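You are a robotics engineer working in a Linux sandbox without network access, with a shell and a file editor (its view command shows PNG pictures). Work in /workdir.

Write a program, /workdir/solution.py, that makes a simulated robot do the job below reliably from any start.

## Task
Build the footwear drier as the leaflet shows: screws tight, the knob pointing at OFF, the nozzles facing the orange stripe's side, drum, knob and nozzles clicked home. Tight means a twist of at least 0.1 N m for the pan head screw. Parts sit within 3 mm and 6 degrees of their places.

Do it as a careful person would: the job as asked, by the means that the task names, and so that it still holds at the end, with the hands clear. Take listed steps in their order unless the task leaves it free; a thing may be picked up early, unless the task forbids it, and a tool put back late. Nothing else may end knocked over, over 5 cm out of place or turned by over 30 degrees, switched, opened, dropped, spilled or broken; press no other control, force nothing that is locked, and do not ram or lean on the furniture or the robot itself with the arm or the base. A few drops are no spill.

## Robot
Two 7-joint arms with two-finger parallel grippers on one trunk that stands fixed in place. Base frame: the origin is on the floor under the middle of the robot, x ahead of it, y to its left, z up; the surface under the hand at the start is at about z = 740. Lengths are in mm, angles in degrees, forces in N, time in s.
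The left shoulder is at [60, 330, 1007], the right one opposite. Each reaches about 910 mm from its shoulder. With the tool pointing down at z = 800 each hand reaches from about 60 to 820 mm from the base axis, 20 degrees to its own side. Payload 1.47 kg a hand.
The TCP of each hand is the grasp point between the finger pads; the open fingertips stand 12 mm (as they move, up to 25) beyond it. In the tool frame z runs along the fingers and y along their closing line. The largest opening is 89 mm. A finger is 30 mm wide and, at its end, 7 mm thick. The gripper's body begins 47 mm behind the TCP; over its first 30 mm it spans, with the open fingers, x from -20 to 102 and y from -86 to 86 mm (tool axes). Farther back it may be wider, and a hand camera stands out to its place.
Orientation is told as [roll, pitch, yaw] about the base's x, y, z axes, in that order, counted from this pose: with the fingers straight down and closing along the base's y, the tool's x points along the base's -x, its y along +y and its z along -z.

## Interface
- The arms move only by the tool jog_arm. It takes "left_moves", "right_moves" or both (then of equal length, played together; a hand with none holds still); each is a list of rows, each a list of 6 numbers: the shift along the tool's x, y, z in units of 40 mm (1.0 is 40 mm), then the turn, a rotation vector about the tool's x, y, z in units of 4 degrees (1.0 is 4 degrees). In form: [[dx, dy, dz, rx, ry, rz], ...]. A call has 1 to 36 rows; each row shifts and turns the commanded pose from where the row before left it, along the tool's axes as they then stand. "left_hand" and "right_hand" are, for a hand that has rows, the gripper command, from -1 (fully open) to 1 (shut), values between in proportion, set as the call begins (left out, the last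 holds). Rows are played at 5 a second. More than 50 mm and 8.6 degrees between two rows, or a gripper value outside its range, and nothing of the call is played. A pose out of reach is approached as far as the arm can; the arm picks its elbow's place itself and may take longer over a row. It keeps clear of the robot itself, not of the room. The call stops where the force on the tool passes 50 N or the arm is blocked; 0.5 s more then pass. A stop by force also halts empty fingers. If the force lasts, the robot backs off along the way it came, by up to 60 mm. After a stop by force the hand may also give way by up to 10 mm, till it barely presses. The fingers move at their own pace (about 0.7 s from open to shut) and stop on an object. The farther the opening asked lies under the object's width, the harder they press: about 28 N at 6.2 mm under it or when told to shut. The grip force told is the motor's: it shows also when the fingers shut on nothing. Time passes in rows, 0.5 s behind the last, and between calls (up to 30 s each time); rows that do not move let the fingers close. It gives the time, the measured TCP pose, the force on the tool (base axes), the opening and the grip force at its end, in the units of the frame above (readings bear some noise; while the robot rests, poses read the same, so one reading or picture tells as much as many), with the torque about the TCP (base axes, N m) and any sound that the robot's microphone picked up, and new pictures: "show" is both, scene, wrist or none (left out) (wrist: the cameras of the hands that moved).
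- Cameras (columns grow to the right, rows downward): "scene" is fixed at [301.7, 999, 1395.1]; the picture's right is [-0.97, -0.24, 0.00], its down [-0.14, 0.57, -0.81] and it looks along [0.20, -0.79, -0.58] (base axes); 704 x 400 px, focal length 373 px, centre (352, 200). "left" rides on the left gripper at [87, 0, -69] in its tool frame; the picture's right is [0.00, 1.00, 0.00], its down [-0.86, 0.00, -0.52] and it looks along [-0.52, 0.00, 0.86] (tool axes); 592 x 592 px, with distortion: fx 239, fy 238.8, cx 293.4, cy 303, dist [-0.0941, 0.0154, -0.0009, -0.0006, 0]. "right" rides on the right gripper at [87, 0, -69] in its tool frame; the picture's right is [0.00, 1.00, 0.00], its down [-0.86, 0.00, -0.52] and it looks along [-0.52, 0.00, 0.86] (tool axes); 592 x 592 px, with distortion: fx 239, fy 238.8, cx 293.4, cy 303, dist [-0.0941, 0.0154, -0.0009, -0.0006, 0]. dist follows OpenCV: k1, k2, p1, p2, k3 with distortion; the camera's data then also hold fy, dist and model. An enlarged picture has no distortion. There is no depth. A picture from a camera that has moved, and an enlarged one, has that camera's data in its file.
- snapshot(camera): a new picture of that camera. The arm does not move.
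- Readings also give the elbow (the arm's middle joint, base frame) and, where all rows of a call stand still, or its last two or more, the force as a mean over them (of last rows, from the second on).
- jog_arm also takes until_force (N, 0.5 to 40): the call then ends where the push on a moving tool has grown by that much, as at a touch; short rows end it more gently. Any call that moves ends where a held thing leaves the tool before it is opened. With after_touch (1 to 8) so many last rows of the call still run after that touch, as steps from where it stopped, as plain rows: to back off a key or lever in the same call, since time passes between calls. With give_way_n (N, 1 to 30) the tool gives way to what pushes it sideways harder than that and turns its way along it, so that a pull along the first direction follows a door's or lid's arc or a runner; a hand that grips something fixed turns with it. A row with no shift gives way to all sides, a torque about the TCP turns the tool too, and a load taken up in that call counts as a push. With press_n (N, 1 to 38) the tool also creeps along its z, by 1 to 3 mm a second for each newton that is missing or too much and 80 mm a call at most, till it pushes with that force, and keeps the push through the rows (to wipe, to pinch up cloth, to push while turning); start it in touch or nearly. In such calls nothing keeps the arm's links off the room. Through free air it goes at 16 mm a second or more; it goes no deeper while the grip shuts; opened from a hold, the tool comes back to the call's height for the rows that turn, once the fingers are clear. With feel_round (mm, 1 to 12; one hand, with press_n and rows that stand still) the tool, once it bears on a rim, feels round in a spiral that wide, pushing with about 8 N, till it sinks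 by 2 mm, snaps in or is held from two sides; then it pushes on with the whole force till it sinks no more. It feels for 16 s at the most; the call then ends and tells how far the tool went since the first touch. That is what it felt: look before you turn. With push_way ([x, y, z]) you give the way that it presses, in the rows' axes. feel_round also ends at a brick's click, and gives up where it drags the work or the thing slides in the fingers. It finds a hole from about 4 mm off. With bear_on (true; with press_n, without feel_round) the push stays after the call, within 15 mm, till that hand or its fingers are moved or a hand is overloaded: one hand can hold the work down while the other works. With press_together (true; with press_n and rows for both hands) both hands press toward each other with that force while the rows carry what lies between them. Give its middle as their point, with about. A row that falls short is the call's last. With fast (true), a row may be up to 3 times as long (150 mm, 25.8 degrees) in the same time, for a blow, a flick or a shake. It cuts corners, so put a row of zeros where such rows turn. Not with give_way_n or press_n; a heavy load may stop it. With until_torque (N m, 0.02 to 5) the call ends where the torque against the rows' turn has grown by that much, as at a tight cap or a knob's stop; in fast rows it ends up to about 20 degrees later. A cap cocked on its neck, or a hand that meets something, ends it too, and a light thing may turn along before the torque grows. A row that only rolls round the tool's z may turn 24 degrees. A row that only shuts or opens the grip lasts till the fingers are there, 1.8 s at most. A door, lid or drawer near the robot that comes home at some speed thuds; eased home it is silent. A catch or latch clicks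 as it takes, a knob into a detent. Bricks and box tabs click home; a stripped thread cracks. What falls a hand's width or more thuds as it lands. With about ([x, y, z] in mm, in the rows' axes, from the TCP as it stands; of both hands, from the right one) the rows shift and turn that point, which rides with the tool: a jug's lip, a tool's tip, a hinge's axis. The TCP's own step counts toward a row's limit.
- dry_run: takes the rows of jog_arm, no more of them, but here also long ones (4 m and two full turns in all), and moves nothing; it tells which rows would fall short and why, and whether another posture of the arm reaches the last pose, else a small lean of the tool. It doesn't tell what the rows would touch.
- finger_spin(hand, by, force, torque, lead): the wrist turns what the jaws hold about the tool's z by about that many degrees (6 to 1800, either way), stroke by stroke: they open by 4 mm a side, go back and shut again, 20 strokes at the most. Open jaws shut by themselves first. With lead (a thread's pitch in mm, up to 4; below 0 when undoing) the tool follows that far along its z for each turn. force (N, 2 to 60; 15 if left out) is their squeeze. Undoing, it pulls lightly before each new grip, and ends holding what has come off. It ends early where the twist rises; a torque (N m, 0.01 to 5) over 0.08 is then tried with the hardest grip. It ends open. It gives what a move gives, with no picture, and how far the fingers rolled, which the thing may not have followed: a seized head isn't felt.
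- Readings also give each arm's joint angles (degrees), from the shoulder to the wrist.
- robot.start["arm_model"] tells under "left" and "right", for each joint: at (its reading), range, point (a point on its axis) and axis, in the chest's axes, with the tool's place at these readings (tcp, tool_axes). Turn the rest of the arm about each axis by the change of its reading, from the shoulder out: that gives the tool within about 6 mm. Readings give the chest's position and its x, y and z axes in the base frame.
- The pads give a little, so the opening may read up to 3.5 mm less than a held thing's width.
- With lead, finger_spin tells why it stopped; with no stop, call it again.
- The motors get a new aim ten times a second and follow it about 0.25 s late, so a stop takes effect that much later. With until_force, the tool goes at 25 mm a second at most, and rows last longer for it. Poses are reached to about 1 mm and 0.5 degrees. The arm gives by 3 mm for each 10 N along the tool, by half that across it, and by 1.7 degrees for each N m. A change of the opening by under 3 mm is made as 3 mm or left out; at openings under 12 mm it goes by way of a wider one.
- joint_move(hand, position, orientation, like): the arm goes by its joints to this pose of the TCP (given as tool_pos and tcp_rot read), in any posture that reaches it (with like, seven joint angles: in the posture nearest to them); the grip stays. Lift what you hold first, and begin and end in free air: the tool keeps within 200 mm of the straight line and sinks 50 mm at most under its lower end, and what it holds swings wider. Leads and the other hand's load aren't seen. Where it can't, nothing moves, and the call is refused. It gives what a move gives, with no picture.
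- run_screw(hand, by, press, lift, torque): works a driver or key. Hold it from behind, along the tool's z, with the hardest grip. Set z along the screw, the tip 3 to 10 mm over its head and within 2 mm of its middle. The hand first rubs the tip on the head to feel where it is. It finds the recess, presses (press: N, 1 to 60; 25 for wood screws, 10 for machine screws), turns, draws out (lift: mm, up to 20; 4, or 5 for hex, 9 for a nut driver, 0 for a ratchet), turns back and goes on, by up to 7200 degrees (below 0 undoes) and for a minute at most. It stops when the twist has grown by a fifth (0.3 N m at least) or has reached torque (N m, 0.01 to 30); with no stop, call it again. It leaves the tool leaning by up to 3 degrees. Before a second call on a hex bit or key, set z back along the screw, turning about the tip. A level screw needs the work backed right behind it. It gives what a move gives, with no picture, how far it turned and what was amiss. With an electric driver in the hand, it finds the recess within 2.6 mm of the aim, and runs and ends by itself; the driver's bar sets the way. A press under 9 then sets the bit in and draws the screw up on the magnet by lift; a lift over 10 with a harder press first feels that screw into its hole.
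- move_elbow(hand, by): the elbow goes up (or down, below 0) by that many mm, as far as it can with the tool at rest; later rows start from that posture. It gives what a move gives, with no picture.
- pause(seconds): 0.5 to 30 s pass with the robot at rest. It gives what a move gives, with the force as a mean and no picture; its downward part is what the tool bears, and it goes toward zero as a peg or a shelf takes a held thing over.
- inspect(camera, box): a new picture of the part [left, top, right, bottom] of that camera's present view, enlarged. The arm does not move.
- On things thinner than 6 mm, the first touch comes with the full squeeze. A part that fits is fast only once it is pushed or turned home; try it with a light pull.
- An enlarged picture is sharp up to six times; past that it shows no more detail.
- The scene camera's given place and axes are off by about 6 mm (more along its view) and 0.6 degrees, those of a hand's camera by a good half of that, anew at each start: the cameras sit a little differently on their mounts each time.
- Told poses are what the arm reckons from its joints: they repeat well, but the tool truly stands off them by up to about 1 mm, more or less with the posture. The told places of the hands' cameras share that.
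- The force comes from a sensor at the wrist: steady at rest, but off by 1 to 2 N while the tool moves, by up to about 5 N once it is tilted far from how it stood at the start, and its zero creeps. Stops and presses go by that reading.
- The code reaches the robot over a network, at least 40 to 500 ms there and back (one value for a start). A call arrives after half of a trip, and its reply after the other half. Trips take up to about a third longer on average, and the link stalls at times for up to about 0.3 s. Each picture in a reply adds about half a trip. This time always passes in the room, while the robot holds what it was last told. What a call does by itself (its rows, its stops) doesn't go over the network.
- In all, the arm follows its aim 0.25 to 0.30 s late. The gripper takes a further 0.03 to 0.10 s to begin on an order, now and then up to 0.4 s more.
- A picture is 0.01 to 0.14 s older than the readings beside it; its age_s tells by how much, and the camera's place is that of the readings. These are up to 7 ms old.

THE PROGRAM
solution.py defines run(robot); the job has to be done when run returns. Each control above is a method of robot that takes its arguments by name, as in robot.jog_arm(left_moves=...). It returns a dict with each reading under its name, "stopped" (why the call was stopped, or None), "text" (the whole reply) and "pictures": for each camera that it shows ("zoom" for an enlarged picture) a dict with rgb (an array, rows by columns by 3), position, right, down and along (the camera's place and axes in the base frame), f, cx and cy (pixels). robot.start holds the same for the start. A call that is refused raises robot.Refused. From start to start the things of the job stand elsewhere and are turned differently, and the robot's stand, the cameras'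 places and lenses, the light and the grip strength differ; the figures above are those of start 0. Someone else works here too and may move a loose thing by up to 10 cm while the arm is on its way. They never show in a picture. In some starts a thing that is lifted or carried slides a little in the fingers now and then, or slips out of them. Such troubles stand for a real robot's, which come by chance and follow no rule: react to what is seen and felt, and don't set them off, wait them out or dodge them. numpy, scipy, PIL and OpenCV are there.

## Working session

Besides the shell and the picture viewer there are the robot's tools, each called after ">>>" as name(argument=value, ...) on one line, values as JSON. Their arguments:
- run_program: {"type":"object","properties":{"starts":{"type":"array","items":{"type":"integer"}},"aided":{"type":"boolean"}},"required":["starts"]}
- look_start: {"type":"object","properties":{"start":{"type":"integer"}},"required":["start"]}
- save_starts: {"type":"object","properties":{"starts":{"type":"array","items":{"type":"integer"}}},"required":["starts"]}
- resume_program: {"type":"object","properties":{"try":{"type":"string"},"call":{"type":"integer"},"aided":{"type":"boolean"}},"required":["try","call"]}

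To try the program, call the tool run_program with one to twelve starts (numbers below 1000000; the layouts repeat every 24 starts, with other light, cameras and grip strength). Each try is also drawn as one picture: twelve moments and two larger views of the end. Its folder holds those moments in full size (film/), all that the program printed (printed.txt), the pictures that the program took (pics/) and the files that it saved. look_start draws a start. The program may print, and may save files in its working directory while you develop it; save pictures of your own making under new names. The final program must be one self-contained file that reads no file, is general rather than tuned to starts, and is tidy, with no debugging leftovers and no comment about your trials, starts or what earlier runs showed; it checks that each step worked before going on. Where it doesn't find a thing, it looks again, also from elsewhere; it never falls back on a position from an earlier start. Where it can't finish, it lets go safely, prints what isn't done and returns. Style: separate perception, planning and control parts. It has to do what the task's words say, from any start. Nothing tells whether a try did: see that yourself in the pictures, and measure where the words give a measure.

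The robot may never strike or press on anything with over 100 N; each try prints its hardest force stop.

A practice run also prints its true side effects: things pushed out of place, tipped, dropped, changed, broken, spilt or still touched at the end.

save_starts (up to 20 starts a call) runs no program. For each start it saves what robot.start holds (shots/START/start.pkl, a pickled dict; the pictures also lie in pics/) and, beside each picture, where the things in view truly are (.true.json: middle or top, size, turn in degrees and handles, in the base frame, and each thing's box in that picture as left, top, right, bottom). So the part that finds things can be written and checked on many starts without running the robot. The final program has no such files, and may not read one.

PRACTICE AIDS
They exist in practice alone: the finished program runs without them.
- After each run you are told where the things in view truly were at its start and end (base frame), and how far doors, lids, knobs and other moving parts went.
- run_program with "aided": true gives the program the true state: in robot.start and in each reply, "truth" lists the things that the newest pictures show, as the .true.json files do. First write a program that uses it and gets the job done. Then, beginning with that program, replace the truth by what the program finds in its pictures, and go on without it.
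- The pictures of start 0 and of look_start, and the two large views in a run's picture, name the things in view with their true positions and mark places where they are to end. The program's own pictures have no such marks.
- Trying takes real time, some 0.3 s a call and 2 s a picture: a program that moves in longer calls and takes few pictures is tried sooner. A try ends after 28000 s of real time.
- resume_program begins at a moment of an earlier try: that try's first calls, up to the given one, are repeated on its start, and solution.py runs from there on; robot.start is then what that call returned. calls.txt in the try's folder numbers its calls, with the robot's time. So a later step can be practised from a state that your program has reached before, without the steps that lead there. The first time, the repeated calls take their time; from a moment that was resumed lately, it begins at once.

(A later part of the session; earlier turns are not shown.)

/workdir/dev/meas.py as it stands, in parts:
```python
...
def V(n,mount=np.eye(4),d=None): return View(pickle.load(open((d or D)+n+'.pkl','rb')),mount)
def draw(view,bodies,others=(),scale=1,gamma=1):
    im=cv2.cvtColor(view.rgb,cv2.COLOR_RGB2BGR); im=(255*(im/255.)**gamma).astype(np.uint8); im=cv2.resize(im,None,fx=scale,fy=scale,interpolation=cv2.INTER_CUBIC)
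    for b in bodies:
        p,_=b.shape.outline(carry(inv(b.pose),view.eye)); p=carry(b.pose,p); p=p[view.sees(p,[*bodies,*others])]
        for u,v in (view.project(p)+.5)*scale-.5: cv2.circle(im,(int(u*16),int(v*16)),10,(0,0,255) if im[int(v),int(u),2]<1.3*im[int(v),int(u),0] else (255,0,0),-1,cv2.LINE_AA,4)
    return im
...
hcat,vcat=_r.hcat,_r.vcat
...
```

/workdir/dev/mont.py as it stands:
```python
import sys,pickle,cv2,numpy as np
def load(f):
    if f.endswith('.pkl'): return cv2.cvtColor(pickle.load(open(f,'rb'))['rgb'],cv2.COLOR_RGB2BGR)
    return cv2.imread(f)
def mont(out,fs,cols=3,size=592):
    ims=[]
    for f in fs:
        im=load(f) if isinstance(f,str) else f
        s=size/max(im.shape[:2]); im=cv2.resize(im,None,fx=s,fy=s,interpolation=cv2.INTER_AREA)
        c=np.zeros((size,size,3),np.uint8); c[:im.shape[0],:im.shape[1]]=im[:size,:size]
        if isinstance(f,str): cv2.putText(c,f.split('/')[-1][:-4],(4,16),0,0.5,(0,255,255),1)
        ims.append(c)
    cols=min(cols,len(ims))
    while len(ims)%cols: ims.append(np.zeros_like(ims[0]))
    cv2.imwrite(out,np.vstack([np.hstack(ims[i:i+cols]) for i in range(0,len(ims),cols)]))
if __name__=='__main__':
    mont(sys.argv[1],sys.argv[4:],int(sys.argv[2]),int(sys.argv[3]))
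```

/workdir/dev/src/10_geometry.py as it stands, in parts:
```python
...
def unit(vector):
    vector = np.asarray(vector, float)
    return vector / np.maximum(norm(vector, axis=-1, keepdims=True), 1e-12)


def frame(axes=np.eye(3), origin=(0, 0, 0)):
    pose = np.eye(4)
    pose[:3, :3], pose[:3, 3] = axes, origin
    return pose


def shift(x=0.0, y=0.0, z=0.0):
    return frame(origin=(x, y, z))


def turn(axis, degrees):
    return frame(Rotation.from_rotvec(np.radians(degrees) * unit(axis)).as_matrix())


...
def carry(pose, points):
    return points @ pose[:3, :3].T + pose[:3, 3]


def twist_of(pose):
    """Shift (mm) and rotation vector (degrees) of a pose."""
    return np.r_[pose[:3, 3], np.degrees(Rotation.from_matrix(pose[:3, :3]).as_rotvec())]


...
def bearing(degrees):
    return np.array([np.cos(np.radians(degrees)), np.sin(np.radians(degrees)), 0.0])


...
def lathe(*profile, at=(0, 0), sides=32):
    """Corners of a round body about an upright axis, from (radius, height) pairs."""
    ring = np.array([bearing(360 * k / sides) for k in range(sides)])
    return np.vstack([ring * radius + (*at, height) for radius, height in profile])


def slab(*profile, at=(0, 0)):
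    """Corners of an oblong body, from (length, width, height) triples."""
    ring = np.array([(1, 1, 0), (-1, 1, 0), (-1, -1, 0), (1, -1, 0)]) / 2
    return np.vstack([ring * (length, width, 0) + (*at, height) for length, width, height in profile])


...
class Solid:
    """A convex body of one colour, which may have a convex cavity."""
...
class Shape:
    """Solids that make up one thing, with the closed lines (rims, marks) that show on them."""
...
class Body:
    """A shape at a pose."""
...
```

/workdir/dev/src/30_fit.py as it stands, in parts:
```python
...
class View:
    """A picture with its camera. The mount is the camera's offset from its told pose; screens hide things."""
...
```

```bash
cd /workdir && cat > dev/src/20_models.py <<'EOF'
# ---- The shapes. Each has its origin under its middle; the drier's front (the orange stripe) is toward -y. ----

TABLE = 740.0                                   # height of the table top
FLOOR, LEDGE = 8.0, 52.0                        # heights of the case's floor and of the posts that bear the plate
SOCKETS = [(x, y) for y in (50, -50) for x in (-70, 70)]
SCREW_HOLES = [(-96, 0), (96, 0)]


def tube(outer, inner, low, high, colour, at=(0, 0)):
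    return Solid(lathe((outer, low), (outer, high), at=at), colour, lathe((inner, low - 1), (inner, high + 1), at=at))


def block(length, width, low, high, colour, at=(0, 0), bevel=0.0):
    top = [(length - 2 * bevel, width - 2 * bevel, high)] if bevel else []
    return Solid(slab((length, width, low), (length, width, high - bevel), *top, at=at), colour)


def peg(radius, low, high, colour, at=(0, 0), bevel=0.0):
    top = [(radius - bevel, high)] if bevel else []
    return Solid(lathe((radius, low), (radius, high - bevel), *top, at=at), colour)


def case_shape():
    pockets = [(23.2, 51.2, 22, (-58, 0)), (23.2, 51.2, 22, (58, 0)), (41.2, 41.2, 17, (0, -48)),
               (71.2, 9.2, 22.5, (0, 60))]
    solids = [Solid(slab((220, 170, 0), (220, 170, 59)), "dark", slab((212, 162, FLOOR), (212, 162, 60))),
              tube(22, 18.6, FLOOR, 15.5, "dark", (0, 12))]
    lines = [slab((214.5, 164.5, 59)), lathe((19.8, 15.5), at=(0, 12))]
    for length, width, top, at in pockets:
        solids.append(Solid(slab((length + 6, width + 6, FLOOR), (length + 6, width + 6, top), at=at), "dark",
                            slab((length, width, 0), (length, width, 60), at=at)))
        lines.append(slab((length + 2.4, width + 2.4, top), at=at))
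    for at in SCREW_HOLES:
        solids.append(tube(7.5, 3.2, FLOOR, LEDGE, "dark", at))
        lines.append(lathe((3.2, LEDGE), at=at))
    solids += [block(9, 9, FLOOR, LEDGE, "dark", (x, y)) for x in (-101.5, 101.5) for y in (-76.5, 76.5)]
    return Shape(solids, lines)


def plate_shape():
    solids = [block(211, 161, 0, 6, "pale"), tube(19, 15.6, 6, 14.7, "pale", (0, 45))]
    lines = [lathe((16.8, 14.7), at=(0, 45)), lathe((5, 6), at=(0, -48)), lathe((3, 6), at=(0, -25))]
    for at in SOCKETS:
        solids.append(tube(18.5, 13.4, 6, 30, "pale", at))
        lines.append(lathe((14.8, 30), at=at))
    return Shape(solids, lines + [lathe((3.5, 6), at=at) for at in SCREW_HOLES])


def pipe_shape(length, colour):
    wall = Solid(lathe((12, 0), (13, 1), (13, length - 1), (12, length)), colour, lathe((10, -1), (10, length + 1)))
    return Shape([wall], [lathe((10, 0)), lathe((10, length))])


SPOUT = shift(z=28) @ turn(X, 79)


def nozzle_shape():
    shoulder = [(10.4 + 6.1 * np.cos(a), 38.6 + 6.1 * np.sin(a)) for a in np.radians([0, 20, 40, 60, 75])]
    cap = Solid(lathe((16.5, 0), *shoulder, (7.4, 45.8), (1, 46.2)), "orange", lathe((13.4, -1), (13.4, 14)))
    spout = Solid(carry(SPOUT, lathe((12.5, 0), (13.4, 34.5))), "orange", carry(SPOUT, lathe((11, 24), (11, 36))))
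    return Shape([cap, spout], [lathe((16.5, 13.8)), lathe((13.9, 0)), carry(SPOUT, lathe((11, 34.5)))], 1.5)


def driver_shape():
    """The screwdriver stands on its tip."""
    return Shape([Solid(lathe((0.8, 0), (3, 4), (3, 102)), "steel"),
                  Solid(lathe((6, 102), (11.5, 105), (13.5, 110), (13, 126)), "yellow"),
                  Solid(lathe((13, 126), (15.5, 140), (16.8, 155), (16.8, 188.5)), "dark"),
                  Solid(lathe((16.8, 188.5), (16.6, 196), (14.5, 201), (9, 204), (3, 205)), "yellow")])


def easel_shape():
    board = np.array([(x + back, y, z) for x, z in ((0, 0), (152, 272)) for y in (-212, 212) for back in (0, 4)])
    return Shape([Solid(board, "pale")], spacing=5.0)


def hand_shape(opening):
    """The gripper with its camera and wrist, in the tool's frame."""
    half, tip = opening / 2, fingertip(opening)
    elbow = np.interp(opening, (0, 89), (59, 87)), np.interp(opening, (0, 89), (-42, -70))

    def box(xs, ys, zs):
        return np.array(list(itertools.product(xs, ys, zs)), float)

    finger = [box((-16, 16), (half, half + 7), (tip - 40, tip)),
              box((-8.5, 8.5), (half + 7, half + 14.5), (tip - 40, tip - 7)),
              box((-15, 15), (half + 1, half + 18), (tip - 51, tip - 38)),
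              np.array([(x, y, z) for x in (-10, 10) for y, z in (
                  (half + 3, tip - 45), (half + 18, tip - 39), (half + 34, tip - 58), elbow, (elbow[0], -90), (15, -75))])]
    body = [np.vstack([box((-22, 22), (-52, 52), (-47,)), box((-38, 38), (-52, 52), (-85, -160))]),
            box((-55, -30), (-17, 17), (-118, -80)),
            np.vstack([box((92, 107), (-15, 15), (-95, -62)), box((30, 80), (-15, 15), (-150, -95))]),
            lathe((52, -160), (52, -290), sides=8)]
    return Shape([Solid(corners) for corners in (*finger, *(part * (1, -1, 1) for part in finger), *body)], spacing=10)


def fingertip(opening):
    """How far the fingertips stand beyond the TCP."""
    return np.sqrt(55 ** 2 - (opening / 2 - 8.9) ** 2) - 30


CASE, PLATE, NOZZLE, DRIVER, EASEL = case_shape(), plate_shape(), nozzle_shape(), driver_shape(), easel_shape()
LONG_PIPE, SHORT_PIPE = pipe_shape(160, "dark"), pipe_shape(100, "pale")
MOTOR = Shape([peg(18, 0, 21, "steel", bevel=1), peg(2, 21, 31, "steel")], spacing=1.5)
DRUM = Shape([Solid(lathe((26, 0), (26, 17)), "yellow", lathe((21, 2.7), (21, 18))), peg(7, 2.7, 17, "yellow")],
             [lathe((21, 17))], 1.5)
HEATER = Shape([block(22, 6.5, 0, 40, "red", (0, y)) for y in (-21.75, 21.75)] + [block(22, 37, 0, 39, "steel")],
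               spacing=1.5)
FILTER = Shape([block(70, 8, 0, 41, "green", bevel=1)], spacing=1.5)
TIMER = Shape([block(40, 40, 0, 33.5, "blue", bevel=0.8), peg(3, 33.5, 63, "steel")], spacing=1.5)
POD = Shape([peg(15, 0, 24, "purple", bevel=2)], spacing=1.5)
KNOB = Shape([peg(15.9, 0, 12, "dark"), peg(15, 12, 16.7, "dark", bevel=1.3)], [slab((3.5, 13, 17), at=(0, 7))], 1.0)
SCREW = Shape([Solid(lathe((2.2, 0), (2.8, 0.7), (2.8, 16)), "steel"), peg(5.5, 16, 20, "steel", bevel=1)], spacing=0.7)
JIG = Shape([block(95, 110, 0, 11.5, "wood"), block(38, 80, 11.5, 19.7, "wood", (-28.5, -10)),
             Solid(slab((34, 33.5, 11.5), (34, 33.5, 84.5), at=(28, 33)), "wood", lathe((4, 11.5), (4, 86), at=(28, 33)))])
RACK = Shape([block(250, 60, 0, 10, "wood")] + [peg(9, 10, 32, "wood", (x, 0), 2) for x in (-96, -32, 32, 96)])
EOF
cat > /tmp/m5.py <<'EOF'
import os; os.environ['OPENBLAS_NUM_THREADS']='1'
import time
exec(open('/workdir/dev/meas.py').read())
t=time.time();exec(open('/workdir/dev/src/20_models.py').read());print(time.time()-t)
t=time.time();H=hand_shape(89);print(time.time()-t)
mL=np.load('/workdir/dev/mountL.npy')
ims=[]
L=[3,3,.5,.01,.01,3]
for n,sh,p,vs in [('case',CASE,(693,137,93),['case_c0','case_c1','case_c3']),('plate',PLATE,(650,458,179),['plate_p0','plate_p1','plate_p4']),('motor',MOTOR,(554,74,0),0),('drum',DRUM,(403,202,0),0),('heater',HEATER,(532,156,17),0),('filter',FILTER,(451,46,-29),0),('timer',TIMER,(407,290,99),0),('pod',POD,(502,382,0),0),('knob',KNOB,(565,260,122),0),('spipe',SHORT_PIPE,(480,195,0),0)]:
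    vs=[V(v,mL) for v in (vs or [n+'_s0',n+'_s2'])]
    q,s=fit(Body(sh,shift(p[0],p[1],740)@turn(Z,p[2])),vs,L); print(n,p,np.round(twist_of(q),1),round(s,2),len(sh.skin),len(sh.edges))
    ims+= [draw(v,[Body(sh,q)],gamma=.7) for v in (vs[:1]+vs[-1:])]
mont('/tmp/o.png',ims,5,380)
EOF
python3 /tmp/m5.py
```

```text
1.2316367626190186
0.00907278060913086
case (693, 137, 93) [693.3 136.7 740.    0.   -0.   92.3] 0.62 12578 4844
plate (650, 458, 179) [650.9 456.9 740.2   0.    0.  178.8] 0.84 6709 3380
motor (554, 74, 0) [ 5.543e+02  7.310e+01  7.404e+02 -0.000e+00 -0.000e+00  3.000e-01] 0.51 582 928
drum (403, 202, 0) [ 4.035e+02  2.017e+02  7.401e+02 -0.000e+00 -0.000e+00  4.000e-01] 0.9 1298 1024
heater (532, 156, 17) [531.7 155.5 739.9  -0.   -0.   16.7] 0.66 1302 632
filter (451, 46, -29) [451.1  45.2 740.6  -0.    0.  -29.2] 0.86 824 418
timer (407, 290, 99) [407.2 289.7 740.2   0.   -0.   98.5] 0.7 1100 1116
pod (502, 382, 0) [502.6 381.4 740.1   0.   -0.    0. ] 0.8 472 736
knob (565, 260, 122) [565.9 258.9 740.5  -0.    0.  122.2] 0.78 1226 1058
spipe (480, 195, 0) [480.5 194.2 740.5   0.   -0.    0.8] 0.84 1022 1824
```

View /tmp/o.png

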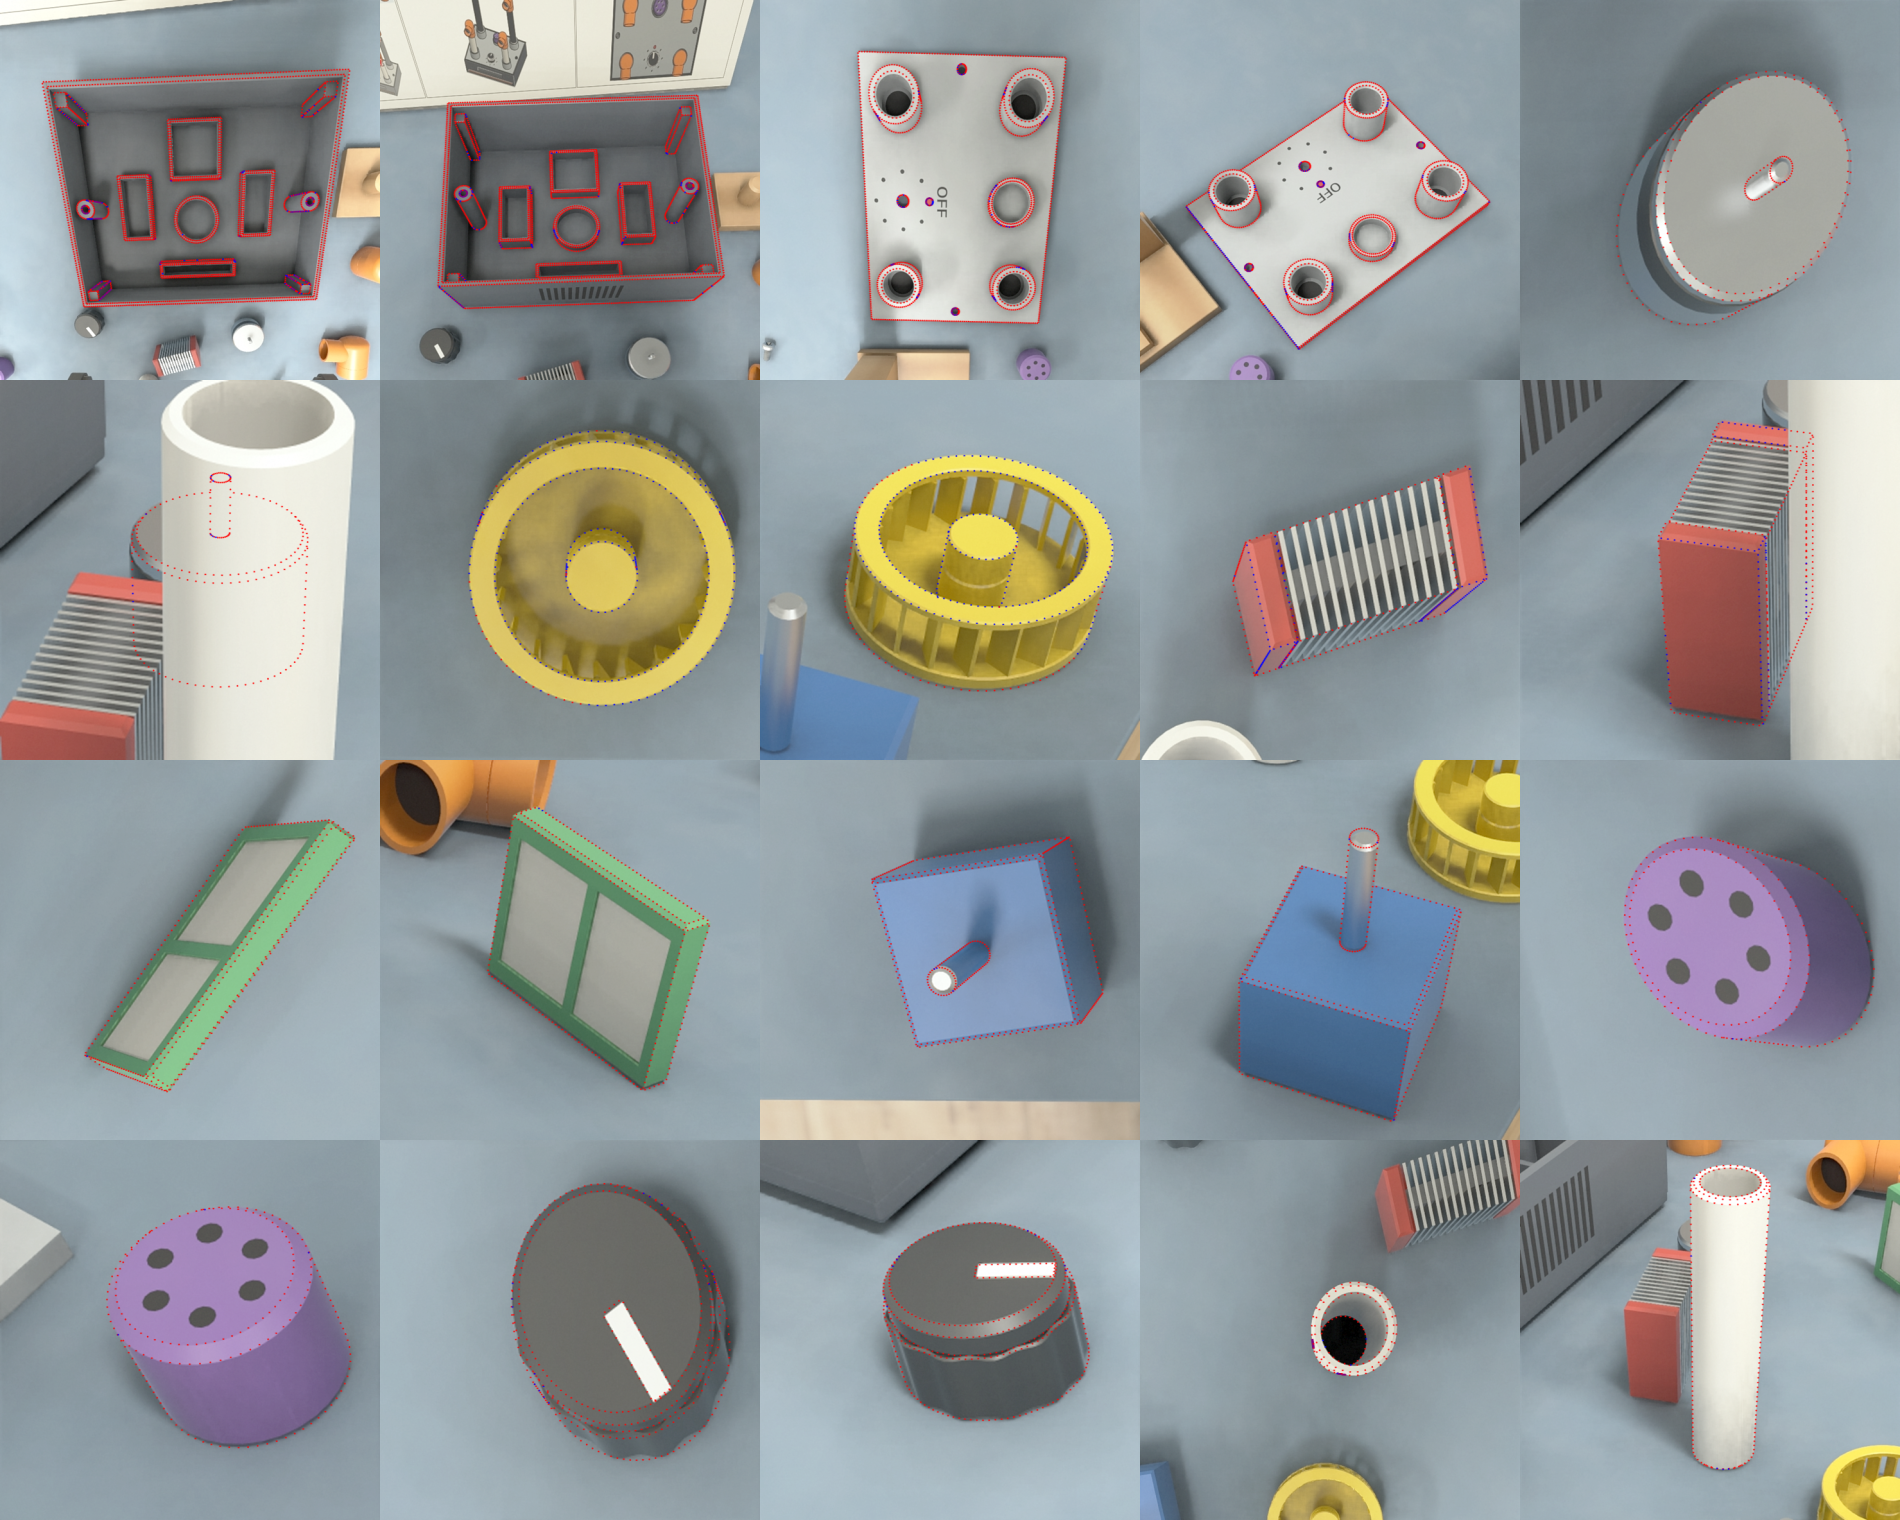

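```bash
cd /workdir && cat > /tmp/m6.py <<'EOF'
import os; os.environ['OPENBLAS_NUM_THREADS']='1'
exec(open('/workdir/dev/meas.py').read())
exec(open('/workdir/dev/src/20_models.py').read())
mL=np.load('/workdir/dev/mountL.npy'); mR=np.load('/workdir/dev/mountR.npy')
print(twist_of(mL).round(2),twist_of(mR).round(2))
import json
st=pickle.load(open('/workdir/shots/0/start.pkl','rb'))
def tool(st,h): return frame(Rotation.from_euler('xyz',st[h+'_tcp_rot'],degrees=True).as_matrix()@np.diag([-1.,1,-1]),st[h+'_tool_pos'])
for k in (0,1,2,5):
  s=pickle.load(open(f'/workdir/shots/{k}/start.pkl','rb'))
  for h in('left','right'):
    v=View(s['pictures'][h]); print(k,h,twist_of(inv(tool(s,h))@v.told).round(2),v.focal,v.middle,s[h+'_opening'])
CAM=inv(tool(st,'left'))@View(st['pictures']['left']).told
ims=[]
for n,m in (('full_p0',mL),('full_n0',mR)):
    v=V(n,m); T=v.told@inv(CAM)
    im=draw(v,[Body(hand_shape(88.8),T)],scale=4,gamma=.55)
    ims.append(hcat([im[4*335:4*480,4*100:4*230],im[4*335:4*480,4*370:4*500]]))
cv2.imwrite('/tmp/o.png',vcat(ims))
EOF
python3 /tmp/m6.py
```

```text
[-5.2  -0.29 -1.07 -0.24  0.08 -0.19] [ 1.5  -2.16 -1.75  0.12 -0.05  0.02]
0 left [ 86.1    0.1  -69.7  -24.36 -24.44  87.59] [239.  238.8] [293.4 303. ] 88.8
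0 right [ 85.58   1.1  -69.85 -24.28 -24.42  87.64] [239.  238.8] [293.4 303. ] 88.8
1 left [ 86.18   0.2  -69.45 -24.41 -24.47  87.51] [239.  238.8] [293.4 303. ] 88.8
1 right [ 86.5    1.1  -69.6  -24.43 -24.47  87.46] [239.  238.8] [293.4 303. ] 88.8
2 left [ 86.7   -0.4  -69.8  -24.36 -24.41  87.65] [239.  238.8] [293.4 303. ] 88.8
2 right [ 85.8   -0.7  -70.1  -24.32 -24.4   87.66] [239.  238.8] [293.4 303. ] 88.8
5 left [ 87.1   -0.38 -69.7  -24.42 -24.45  87.57] [239.  238.8] [293.4 303. ] 88.9
5 right [ 86.9   -1.2  -70.   -24.38 -24.43  87.66] [239.  238.8] [293.4 303. ] 88.9
```

View /tmp/o.png

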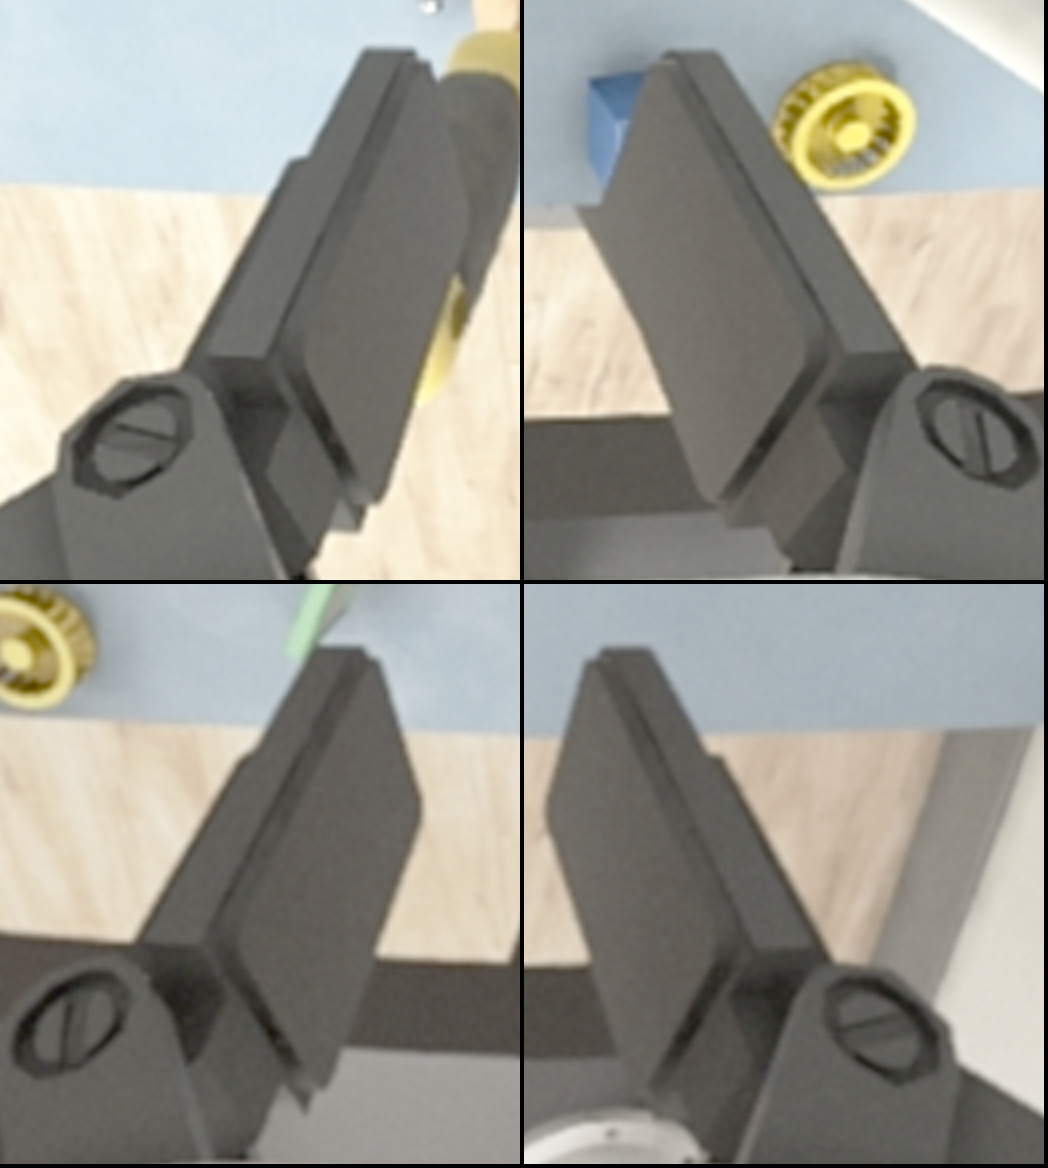

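```bash
cd /workdir && head -c 1500 runs/009_start0/calls.txt; echo; head -12 runs/009_start0/log.txt | cut -c1-220; cat > /tmp/m7.py <<'EOF'
exec(open('/workdir/dev/meas.py').read())
import re
L=[l for l in open(D+'log.txt') if ' jm ' in l]
P=[]
for l in L:
    m=re.findall(r'\[([^\]]*)\]',l); P.append((l.split()[0],eval('['+m[2]+']'),eval('['+m[3]+']')))
for f in sorted(glob.glob(D+'full_*.pkl')):
    v=V(f.split('/')[-1][:-4]); best=None
    for h,p,r in P:
        T=frame(Rotation.from_euler('xyz',r,degrees=True).as_matrix()@np.diag([-1.,1,-1]),p)
        t=twist_of(inv(T)@v.told); e=norm(t[:3]-[87,0,-69])
        if best is None or e<best[0]: best=(e,h,t)
    print(f[-6:-4],best[1],best[2].round(2))
EOF
python3 /tmp/m7.py
```

```text
1 4.0 s joint_move
2 7.6 s joint_move
3 9.9 s joint_move
4 11.2 s pause
5 11.3 s snapshot
6 11.6 s inspect
7 11.8 s inspect
8 14.9 s joint_move
9 16.2 s pause
10 16.3 s snapshot
11 16.6 s inspect
12 16.8 s inspect
13 22.9 s joint_move
14 24.2 s pause
15 24.3 s snapshot
16 24.6 s inspect
17 24.8 s inspect
18 30.9 s joint_move
19 32.2 s pause
20 32.3 s snapshot
21 32.8 s inspect
22 33.0 s inspect
23 35.3 s joint_move
24 36.6 s pause
25 36.7 s snapshot
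26 36.9 s inspect
27 37.1 s inspect
28 39.9 s joint_move
29 41.2 s pause
30 41.3 s snapshot
31 41.6 s inspect
32 41.8 s inspect
33 44.9 s joint_move
34 46.1 s pause
35 46.3 s snapshot
36 46.5 s inspect
37 46.8 s inspect
38 48.5 s joint_move
39 50.7 s joint_move
40 51.9 s pause
41 52.1 s snapshot
42 52.4 s inspect
43 52.6 s inspect
44 56.2 s joint_move
45 57.5 s pause
46 57.6 s snapshot
47 57.9 s inspect
48 58.1 s inspect
49 63.3 s joint_move
50 64.6 s pause
51 64.7 s snapshot
52 65.0 s inspect
53 65.2 s inspect
54 70.2 s joint_move
55 71.4 s pause
56 71.5 s snapshot
57 71.8 s inspect
58 72.0 s inspect
59 77.3 s joint_move
60 78.6 s pause
61 78.7 s snapshot
62 79.0 s inspect
63 79.2 s inspect
64 82.6 s joint_move
65 84.3 s joint_move
66 85.5 s pause
67 85.7 s snapshot
68 86.0 s inspect
69 86.4 s inspect
70 86.6 s inspect
71 86.9 s inspect
72 87.1 s inspect
73 87.3 s inspect
74 87.6 s inspect
75 87.8 s inspect
76 88.0 s inspect
77 92.6 s joint_move
78 93.9 s pause
79 94.0 s snapshot
80 94.3 s inspect
81 94.5 s inspect
82 94.8 s insp
left jm [ 400  330 1080] [ -0. -27.   0. 124.   0.  83.  -0.] -> [399.8, 329.9, 1080.6] [0.2, 0.2, 180.0] [-0.5, -27.0, 0.2, 124.0, 0.3, 82.8, -0.3] None 4.0
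right jm [ 350 -330 1080] [ -0. -37.   0. 131.  -0.  86.  -0.] -> [349.5, -329.8, 1080.2] [0.1, 0.2, 179.9] [0.3, -37.0, -0.1, 130.9, -0.2, 85.9, 0.4] None 3.6
left jm [552. 458. 987.] [-13.  -2.  -2. 120.   4.  50. -18.] -> [552.0, 457.0, 986.3] [-0.1, 13.0, 179.9] [-11.9, -2.2, -3.8, 120.0, 4.2, 49.8, -18.1] None 2.3
left jm [607. 381. 991.] [ -1.   7.  -1. 108.  -9.  55.  92.] -> [606.7, 381.0, 991.0] [10.1, 7.7, -88.6] [-2.9, 6.7, 0.2, 108.1, -9.0, 55.1, 92.4] None 3.7
left jm [607. 535. 991.] [ -24.   17.   -0.   94.   13.   64. -120.] -> [606.4, 534.9, 990.1] [-10.1, 7.8, 88.9] [-25.4, 16.6, 0.9, 94.0, 12.3, 64.0, -119.8] None 6.7
left jm [ 649.  419. 1003.] [ -4.  17.  -4.  92.  -2.  63. 143.] -> [649.1, 418.6, 1003.3] [7.5, -4.8, -30.3] [-2.3, 16.9, -6.1, 91.9, -1.3, 62.9, 142.5] None 6.7
left jm [518. 300. 906.] [ 14.  -4.   3. 140. -63.  44. 115.] -> [517.7, 299.8, 904.9] [-0.2, 43.0, -130.1] [14.2, -3.4, 3.0, 139.8, -63.3, 44.6, 115.0] None 3.1
left jm [388. 487. 942.] [ -56.   -8.   -7.  153. -106.  -46.   61.] -> [388.2, 486.4, 941.7] [12.1, 46.6, -171.1] [-53.9, -8.6, -9.2, 153.0, -106.1, -45.2, 60.8] None 3.3
left jm [573. 427. 922.] [ -7.   7.  -1. 120. -12.  45.  -1.] -> [573.2, 425.8, 921.8] [-10.2, 8.0, 178.5] [-12.3, 6.5, 4.7, 119.9, -13.3, 45.0, 0.2] None 3.7
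left jm [ 500  330 1080] [ -0.  -8.  -0. 107.   0.  81.  -0.] -> [499.8, 329.5, 1080.0] [-0.2, 0.3, 179.9] [-0.8, -7.8, 0.8, 106.9, -0.1, 80.6, 0.0] None 2.4
left jm [610. 137. 957.] [ 19.  15.   2. 102.  -5.  53.  23.] -> [609.5, 137.8, 957.8] [0.0, 10.0, -179.8] [18.5, 15.1, 2.2, 102.1, -5.1, 53.6, 23.4] None 2.2
left jm [646.  87. 972.] [ 25.  23.  -1.  89.  -7.  56. 118.] -> [646.1, 86.6, 972.6] [13.1, 0.4, -89.8] [27.4, 23.1, -3.8, 89.2, -5.1, 56.1, 116.6] None 4.3
c0 left [ 87.38  -0.34 -69.38 -24.51 -24.42  87.56]
c1 left [ 86.83   0.49 -69.6  -24.44 -24.52  87.58]
c2 left [ 86.52  -0.55 -69.   -24.42 -24.28  87.58]
c3 left [ 87.48  -0.09 -68.87 -24.5  -24.31  87.6 ]
c4 left [ 8.725e+01 -3.000e-02 -6.915e+01 -2.442e+01 -2.442e+01  8.750e+01]
n0 right [ 88.08  -1.24 -69.64 -24.55 -24.38  87.59]
n1 right [ 87.69  -1.01 -68.31 -24.42 -24.34  87.63]
n2 right [ 87.49   0.36 -68.17 -24.42 -24.51  87.61]
p0 left [ 87.21  -0.14 -69.67 -24.49 -24.43  87.58]
p1 left [ 86.3    0.48 -69.04 -24.44 -24.5   87.73]
p2 left [ 87.61   0.4  -68.97 -12.04  12.11 -89.58]
p3 left [ 86.63   0.28 -69.14 -24.34 -24.55  87.7 ]
p4 left [ 87.6    0.29 -69.13 -24.58 -24.47  87.39]
p5 left [ 87.45   0.12 -69.13 -24.41 -24.4   87.54]
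p6 left [ 87.03  -0.74 -69.62 -24.46 -24.39  87.61]
r0 right [ 88.81  -0.95 -69.7  -24.59 -24.38  87.66]
r1 right [ 86.26  -1.11 -69.31 -24.32 -24.32  87.68]
r2 right [ 86.81   1.75 -68.82 -24.41 -24.6   87.64]
s0 left [ 8.793e+01  1.000e-02 -6.936e+01 -2.467e+01 -2.433e+01  8.765e+01]
s2 left [ 87.28  -0.36 -68.71 -24.49 -24.24  87.6 ]
t0 left [ 8.714e+01 -1.000e-02 -6.950e+01 -2.442e+01 -2.445e+01  8.770e+01]
t1 left [ 87.03   0.68 -69.06 -24.51 -24.56  87.57]
t2 left [ 87.34  -0.47 -68.78 -24.59 -24.21  87.53]
```

```bash
cd /workdir && cat > dev/src/50_kinematics.py <<'EOF'
# ======================================================================================================
# PLANNING
# ======================================================================================================

HAND_DOWN = np.diag([-1.0, 1.0, -1.0])          # the tool's axes where roll, pitch and yaw read zero


class Chain:
    """The joints of one arm. Angles are in radians here."""

    EASY = np.radians([0, 0, 0, 100, 0, 70, 0])         # a posture with the elbow up
    PULL = np.array([0, 0, 0.6, 0, 0.05, 0, 0])         # how strongly each joint is drawn to it
    MARGIN = np.radians([15, 12, 15, 32, 15, 12, 22])   # kept free at the ends of each joint's range

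    def __init__(self, start, side):
        model = start["arm_model"][side]
        chest = frame(np.transpose(start["chest axes"]), start["chest position"])
        self.at = np.radians(model["at"])
        self.low, self.high = np.radians(model["range"]).T + np.outer((1, -1), self.MARGIN)
        self.points = carry(chest, np.array(model["point"], float))
        self.axes = unit(model["axis"]) @ chest[:3, :3].T
        self.tool = chest @ frame(np.transpose(model["tool_axes"]), model["tcp"])
        self.shoulder = self.points[0]

    def forward(self, joints):
        """For rows of joint angles: the tool's poses, and the points and axes of the joints."""
        axes, origin = np.tile(np.eye(3), (len(joints), 1, 1)), np.zeros((len(joints), 3))
        points, directions = [], []
        for point, axis, angle in zip(self.points, self.axes, (joints - self.at).T):
            points.append(axes @ point + origin)
            directions.append(axes @ axis)
            cross = np.cross(np.eye(3), axis)
            axes = axes @ (np.eye(3) + np.sin(angle)[:, None, None] * cross
                           + (1 - np.cos(angle))[:, None, None] * (cross @ cross))
            origin = points[-1] - axes @ point
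        poses = np.tile(np.eye(4), (len(joints), 1, 1))
        poses[:, :3, :3], poses[:, :3, 3] = axes, origin
        return poses @ self.tool, np.stack(points, 1), np.stack(directions, 1)

    def _first_guess(self, poses):
        joints = np.tile(self.EASY, (len(poses), 1))
        wrist = poses[:, :3, 3] - 280 * poses[:, :3, 2] - self.shoulder
        joints[:, 0] = np.arctan2(wrist[:, 1], wrist[:, 0]) * np.sign(self.axes[0, 2])
        tools, _, directions = self.forward(joints)
        tilt = np.cross(tools[:, :3, 2], poses[:, :3, 2])
        tilt = unit(tilt) * np.arccos(np.clip((tools[:, :3, 2] * poses[:, :3, 2]).sum(1), -1, 1))[:, None]
        wanted = Rotation.from_rotvec(-tilt).apply(poses[:, :3, 0])
        joints[:, 6] = np.arctan2((np.cross(tools[:, :3, 0], wanted) * directions[:, 6]).sum(1),
                                  (tools[:, :3, 0] * wanted).sum(1))
        return joints

    def solve(self, poses, joints=None, rounds=22):
        """Joint angles for each pose, and whether they reach it within the joints' ranges."""
        poses = np.asarray(poses)
        joints = self._first_guess(poses) if joints is None else np.tile(joints, (len(poses), 1))
        for count in range(rounds):
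            tools, points, axes = self.forward(joints)
            spin = np.cross(tools[:, :3, :3], poses[:, :3, :3], axis=1).sum(2) / 2
            error = np.c_[(poses[:, :3, 3] - tools[:, :3, 3]) / 300, spin]
            slopes = np.concatenate([np.cross(axes, tools[:, None, :3, 3] - points) / 300, axes], 2)
            drift = self.PULL * (self.EASY - joints) * (count < rounds - 4)
            square = slopes.transpose(0, 2, 1) @ slopes + 2e-3 * np.eye(6)
            step = (slopes @ np.linalg.solve(square, (error - (drift[:, None] @ slopes)[:, 0])[..., None]))[..., 0] + drift
            joints = joints + step / np.maximum(1, np.abs(step).max(1) / 0.4)[:, None]
        aligned = (tools[:, :3, :3] * poses[:, :3, :3]).sum((1, 2)) > 2.9
        return joints, aligned & (np.abs(error).max(1) < 3e-3) & ((joints > self.low) & (joints < self.high)).all(1)


EOF
cat > /tmp/k.py <<'EOF'
import os; os.environ['OPENBLAS_NUM_THREADS']='1'
exec(open('/workdir/dev/meas.py').read())
exec(open('/workdir/dev/src/50_kinematics.py').read())
st=pickle.load(open('/workdir/shots/0/start.pkl','rb'))
print(st['arm_model']['left']['range'],st['arm_model']['left']['axis'][0])
c=Chain(st,'left')
print(c.forward(np.radians([[0,0,0,90,0,90,0]]))[1].round())
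def P(r,z,lean,az,yaw=180): return shift(60+r,330,z)@turn(bearing(az+90),lean)@turn(Z,yaw)@frame(HAND_DOWN)
rs=np.arange(200,1000,10)
for z in (750,820,900,1000,1100):
  out=[]
  for lean,az in ((0,0),(20,180),(45,180),(60,180),(25,90),(45,90),(60,90),(25,0),(45,0),(60,0)):
    t=time.time();q,ok=c.solve([P(r,z,lean,az) for r in rs]);t=time.time()-t
    out.append(f'{lean}/{az}:'+(f'{rs[ok].min()}-{rs[ok].max()}' +('' if ok.sum()==(rs[ok].max()-rs[ok].min())/10+1 else '*') if ok.any() else '-'))
  print(z,*out,round(t,3))
for a in [(500,760,0,0),(720,760,0,0),(500,760,45,180),(700,760,45,180),(500,760,55,90),(400,760,45,0)]:
    q,ok=c.solve([P(*a)]);print(a,np.degrees(q).round(),ok)
EOF
python3 /tmp/k.py
```

```text
[[-175.0, 175.0], [-116.0, 118.0], [-175.0, 175.0], [-3.0, 181.0], [-175.0, 175.0], [-95.0, 178.0], [-175.0, 175.0]] [0.0, 0.0, -1.0]
[[[  60.  330. 1007.]
  [  60.  330. 1007.]
  [  60.  330. 1300.]
  [ 112.  330. 1300.]
  [ 455.  330. 1378.]
  [ 455.  330. 1378.]
  [ 531.  330. 1281.]]]
750 0/0:380-720 20/180:450-800 45/180:500-860 60/180:480-860 25/90:350-710 45/90:300-690 60/90:250-670 25/0:270-610 45/0:200-520 60/0:200-460 0.012
820 0/0:370-720 20/180:460-800 45/180:520-870 60/180:520-880 25/90:350-710 45/90:310-700 60/90:270-680 25/0:260-600 45/0:200-520 60/0:200-470 0.012
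900 0/0:340-700 20/180:440-790 45/180:530-870 60/180:550-890 25/90:330-700 45/90:300-690 60/90:270-680 25/0:230-590 45/0:200-510 60/0:200-460 0.012
1000 0/0:260-670 20/180:380-770 45/180:510-860 60/180:550-890 25/90:250-670 45/90:230-670 60/90:210-670 25/0:200-560 45/0:200-480 60/0:200-440 0.012
1100 0/0:200-620 20/180:200-730 45/180:440-830 60/180:510-880 25/90:200-630 45/90:200-630 60/90:200-640 25/0:200-510 45/0:200-440 60/0:200-400 0.012
(500, 760, 0, 0) [[ -0.  25.   0. 122.   0.  33.  -0.]] [ True]
(720, 760, 0, 0) [[ 0. 72.  0. 37.  0. 71. -0.]] [ True]
(500, 760, 45, 180) [[ -0.  33.   0. 149.  -0. -46.   0.]] [ True]
(700, 760, 45, 180) [[ -0.  49.   0. 106.  -0. -20.   0.]] [ True]
(500, 760, 55, 90) [[-22.  41.   2. 105.  53.  70. -56.]] [ True]
(400, 760, 45, 0) [[-0. 42. -0. 96. -0. 87. -0.]] [ True]
```

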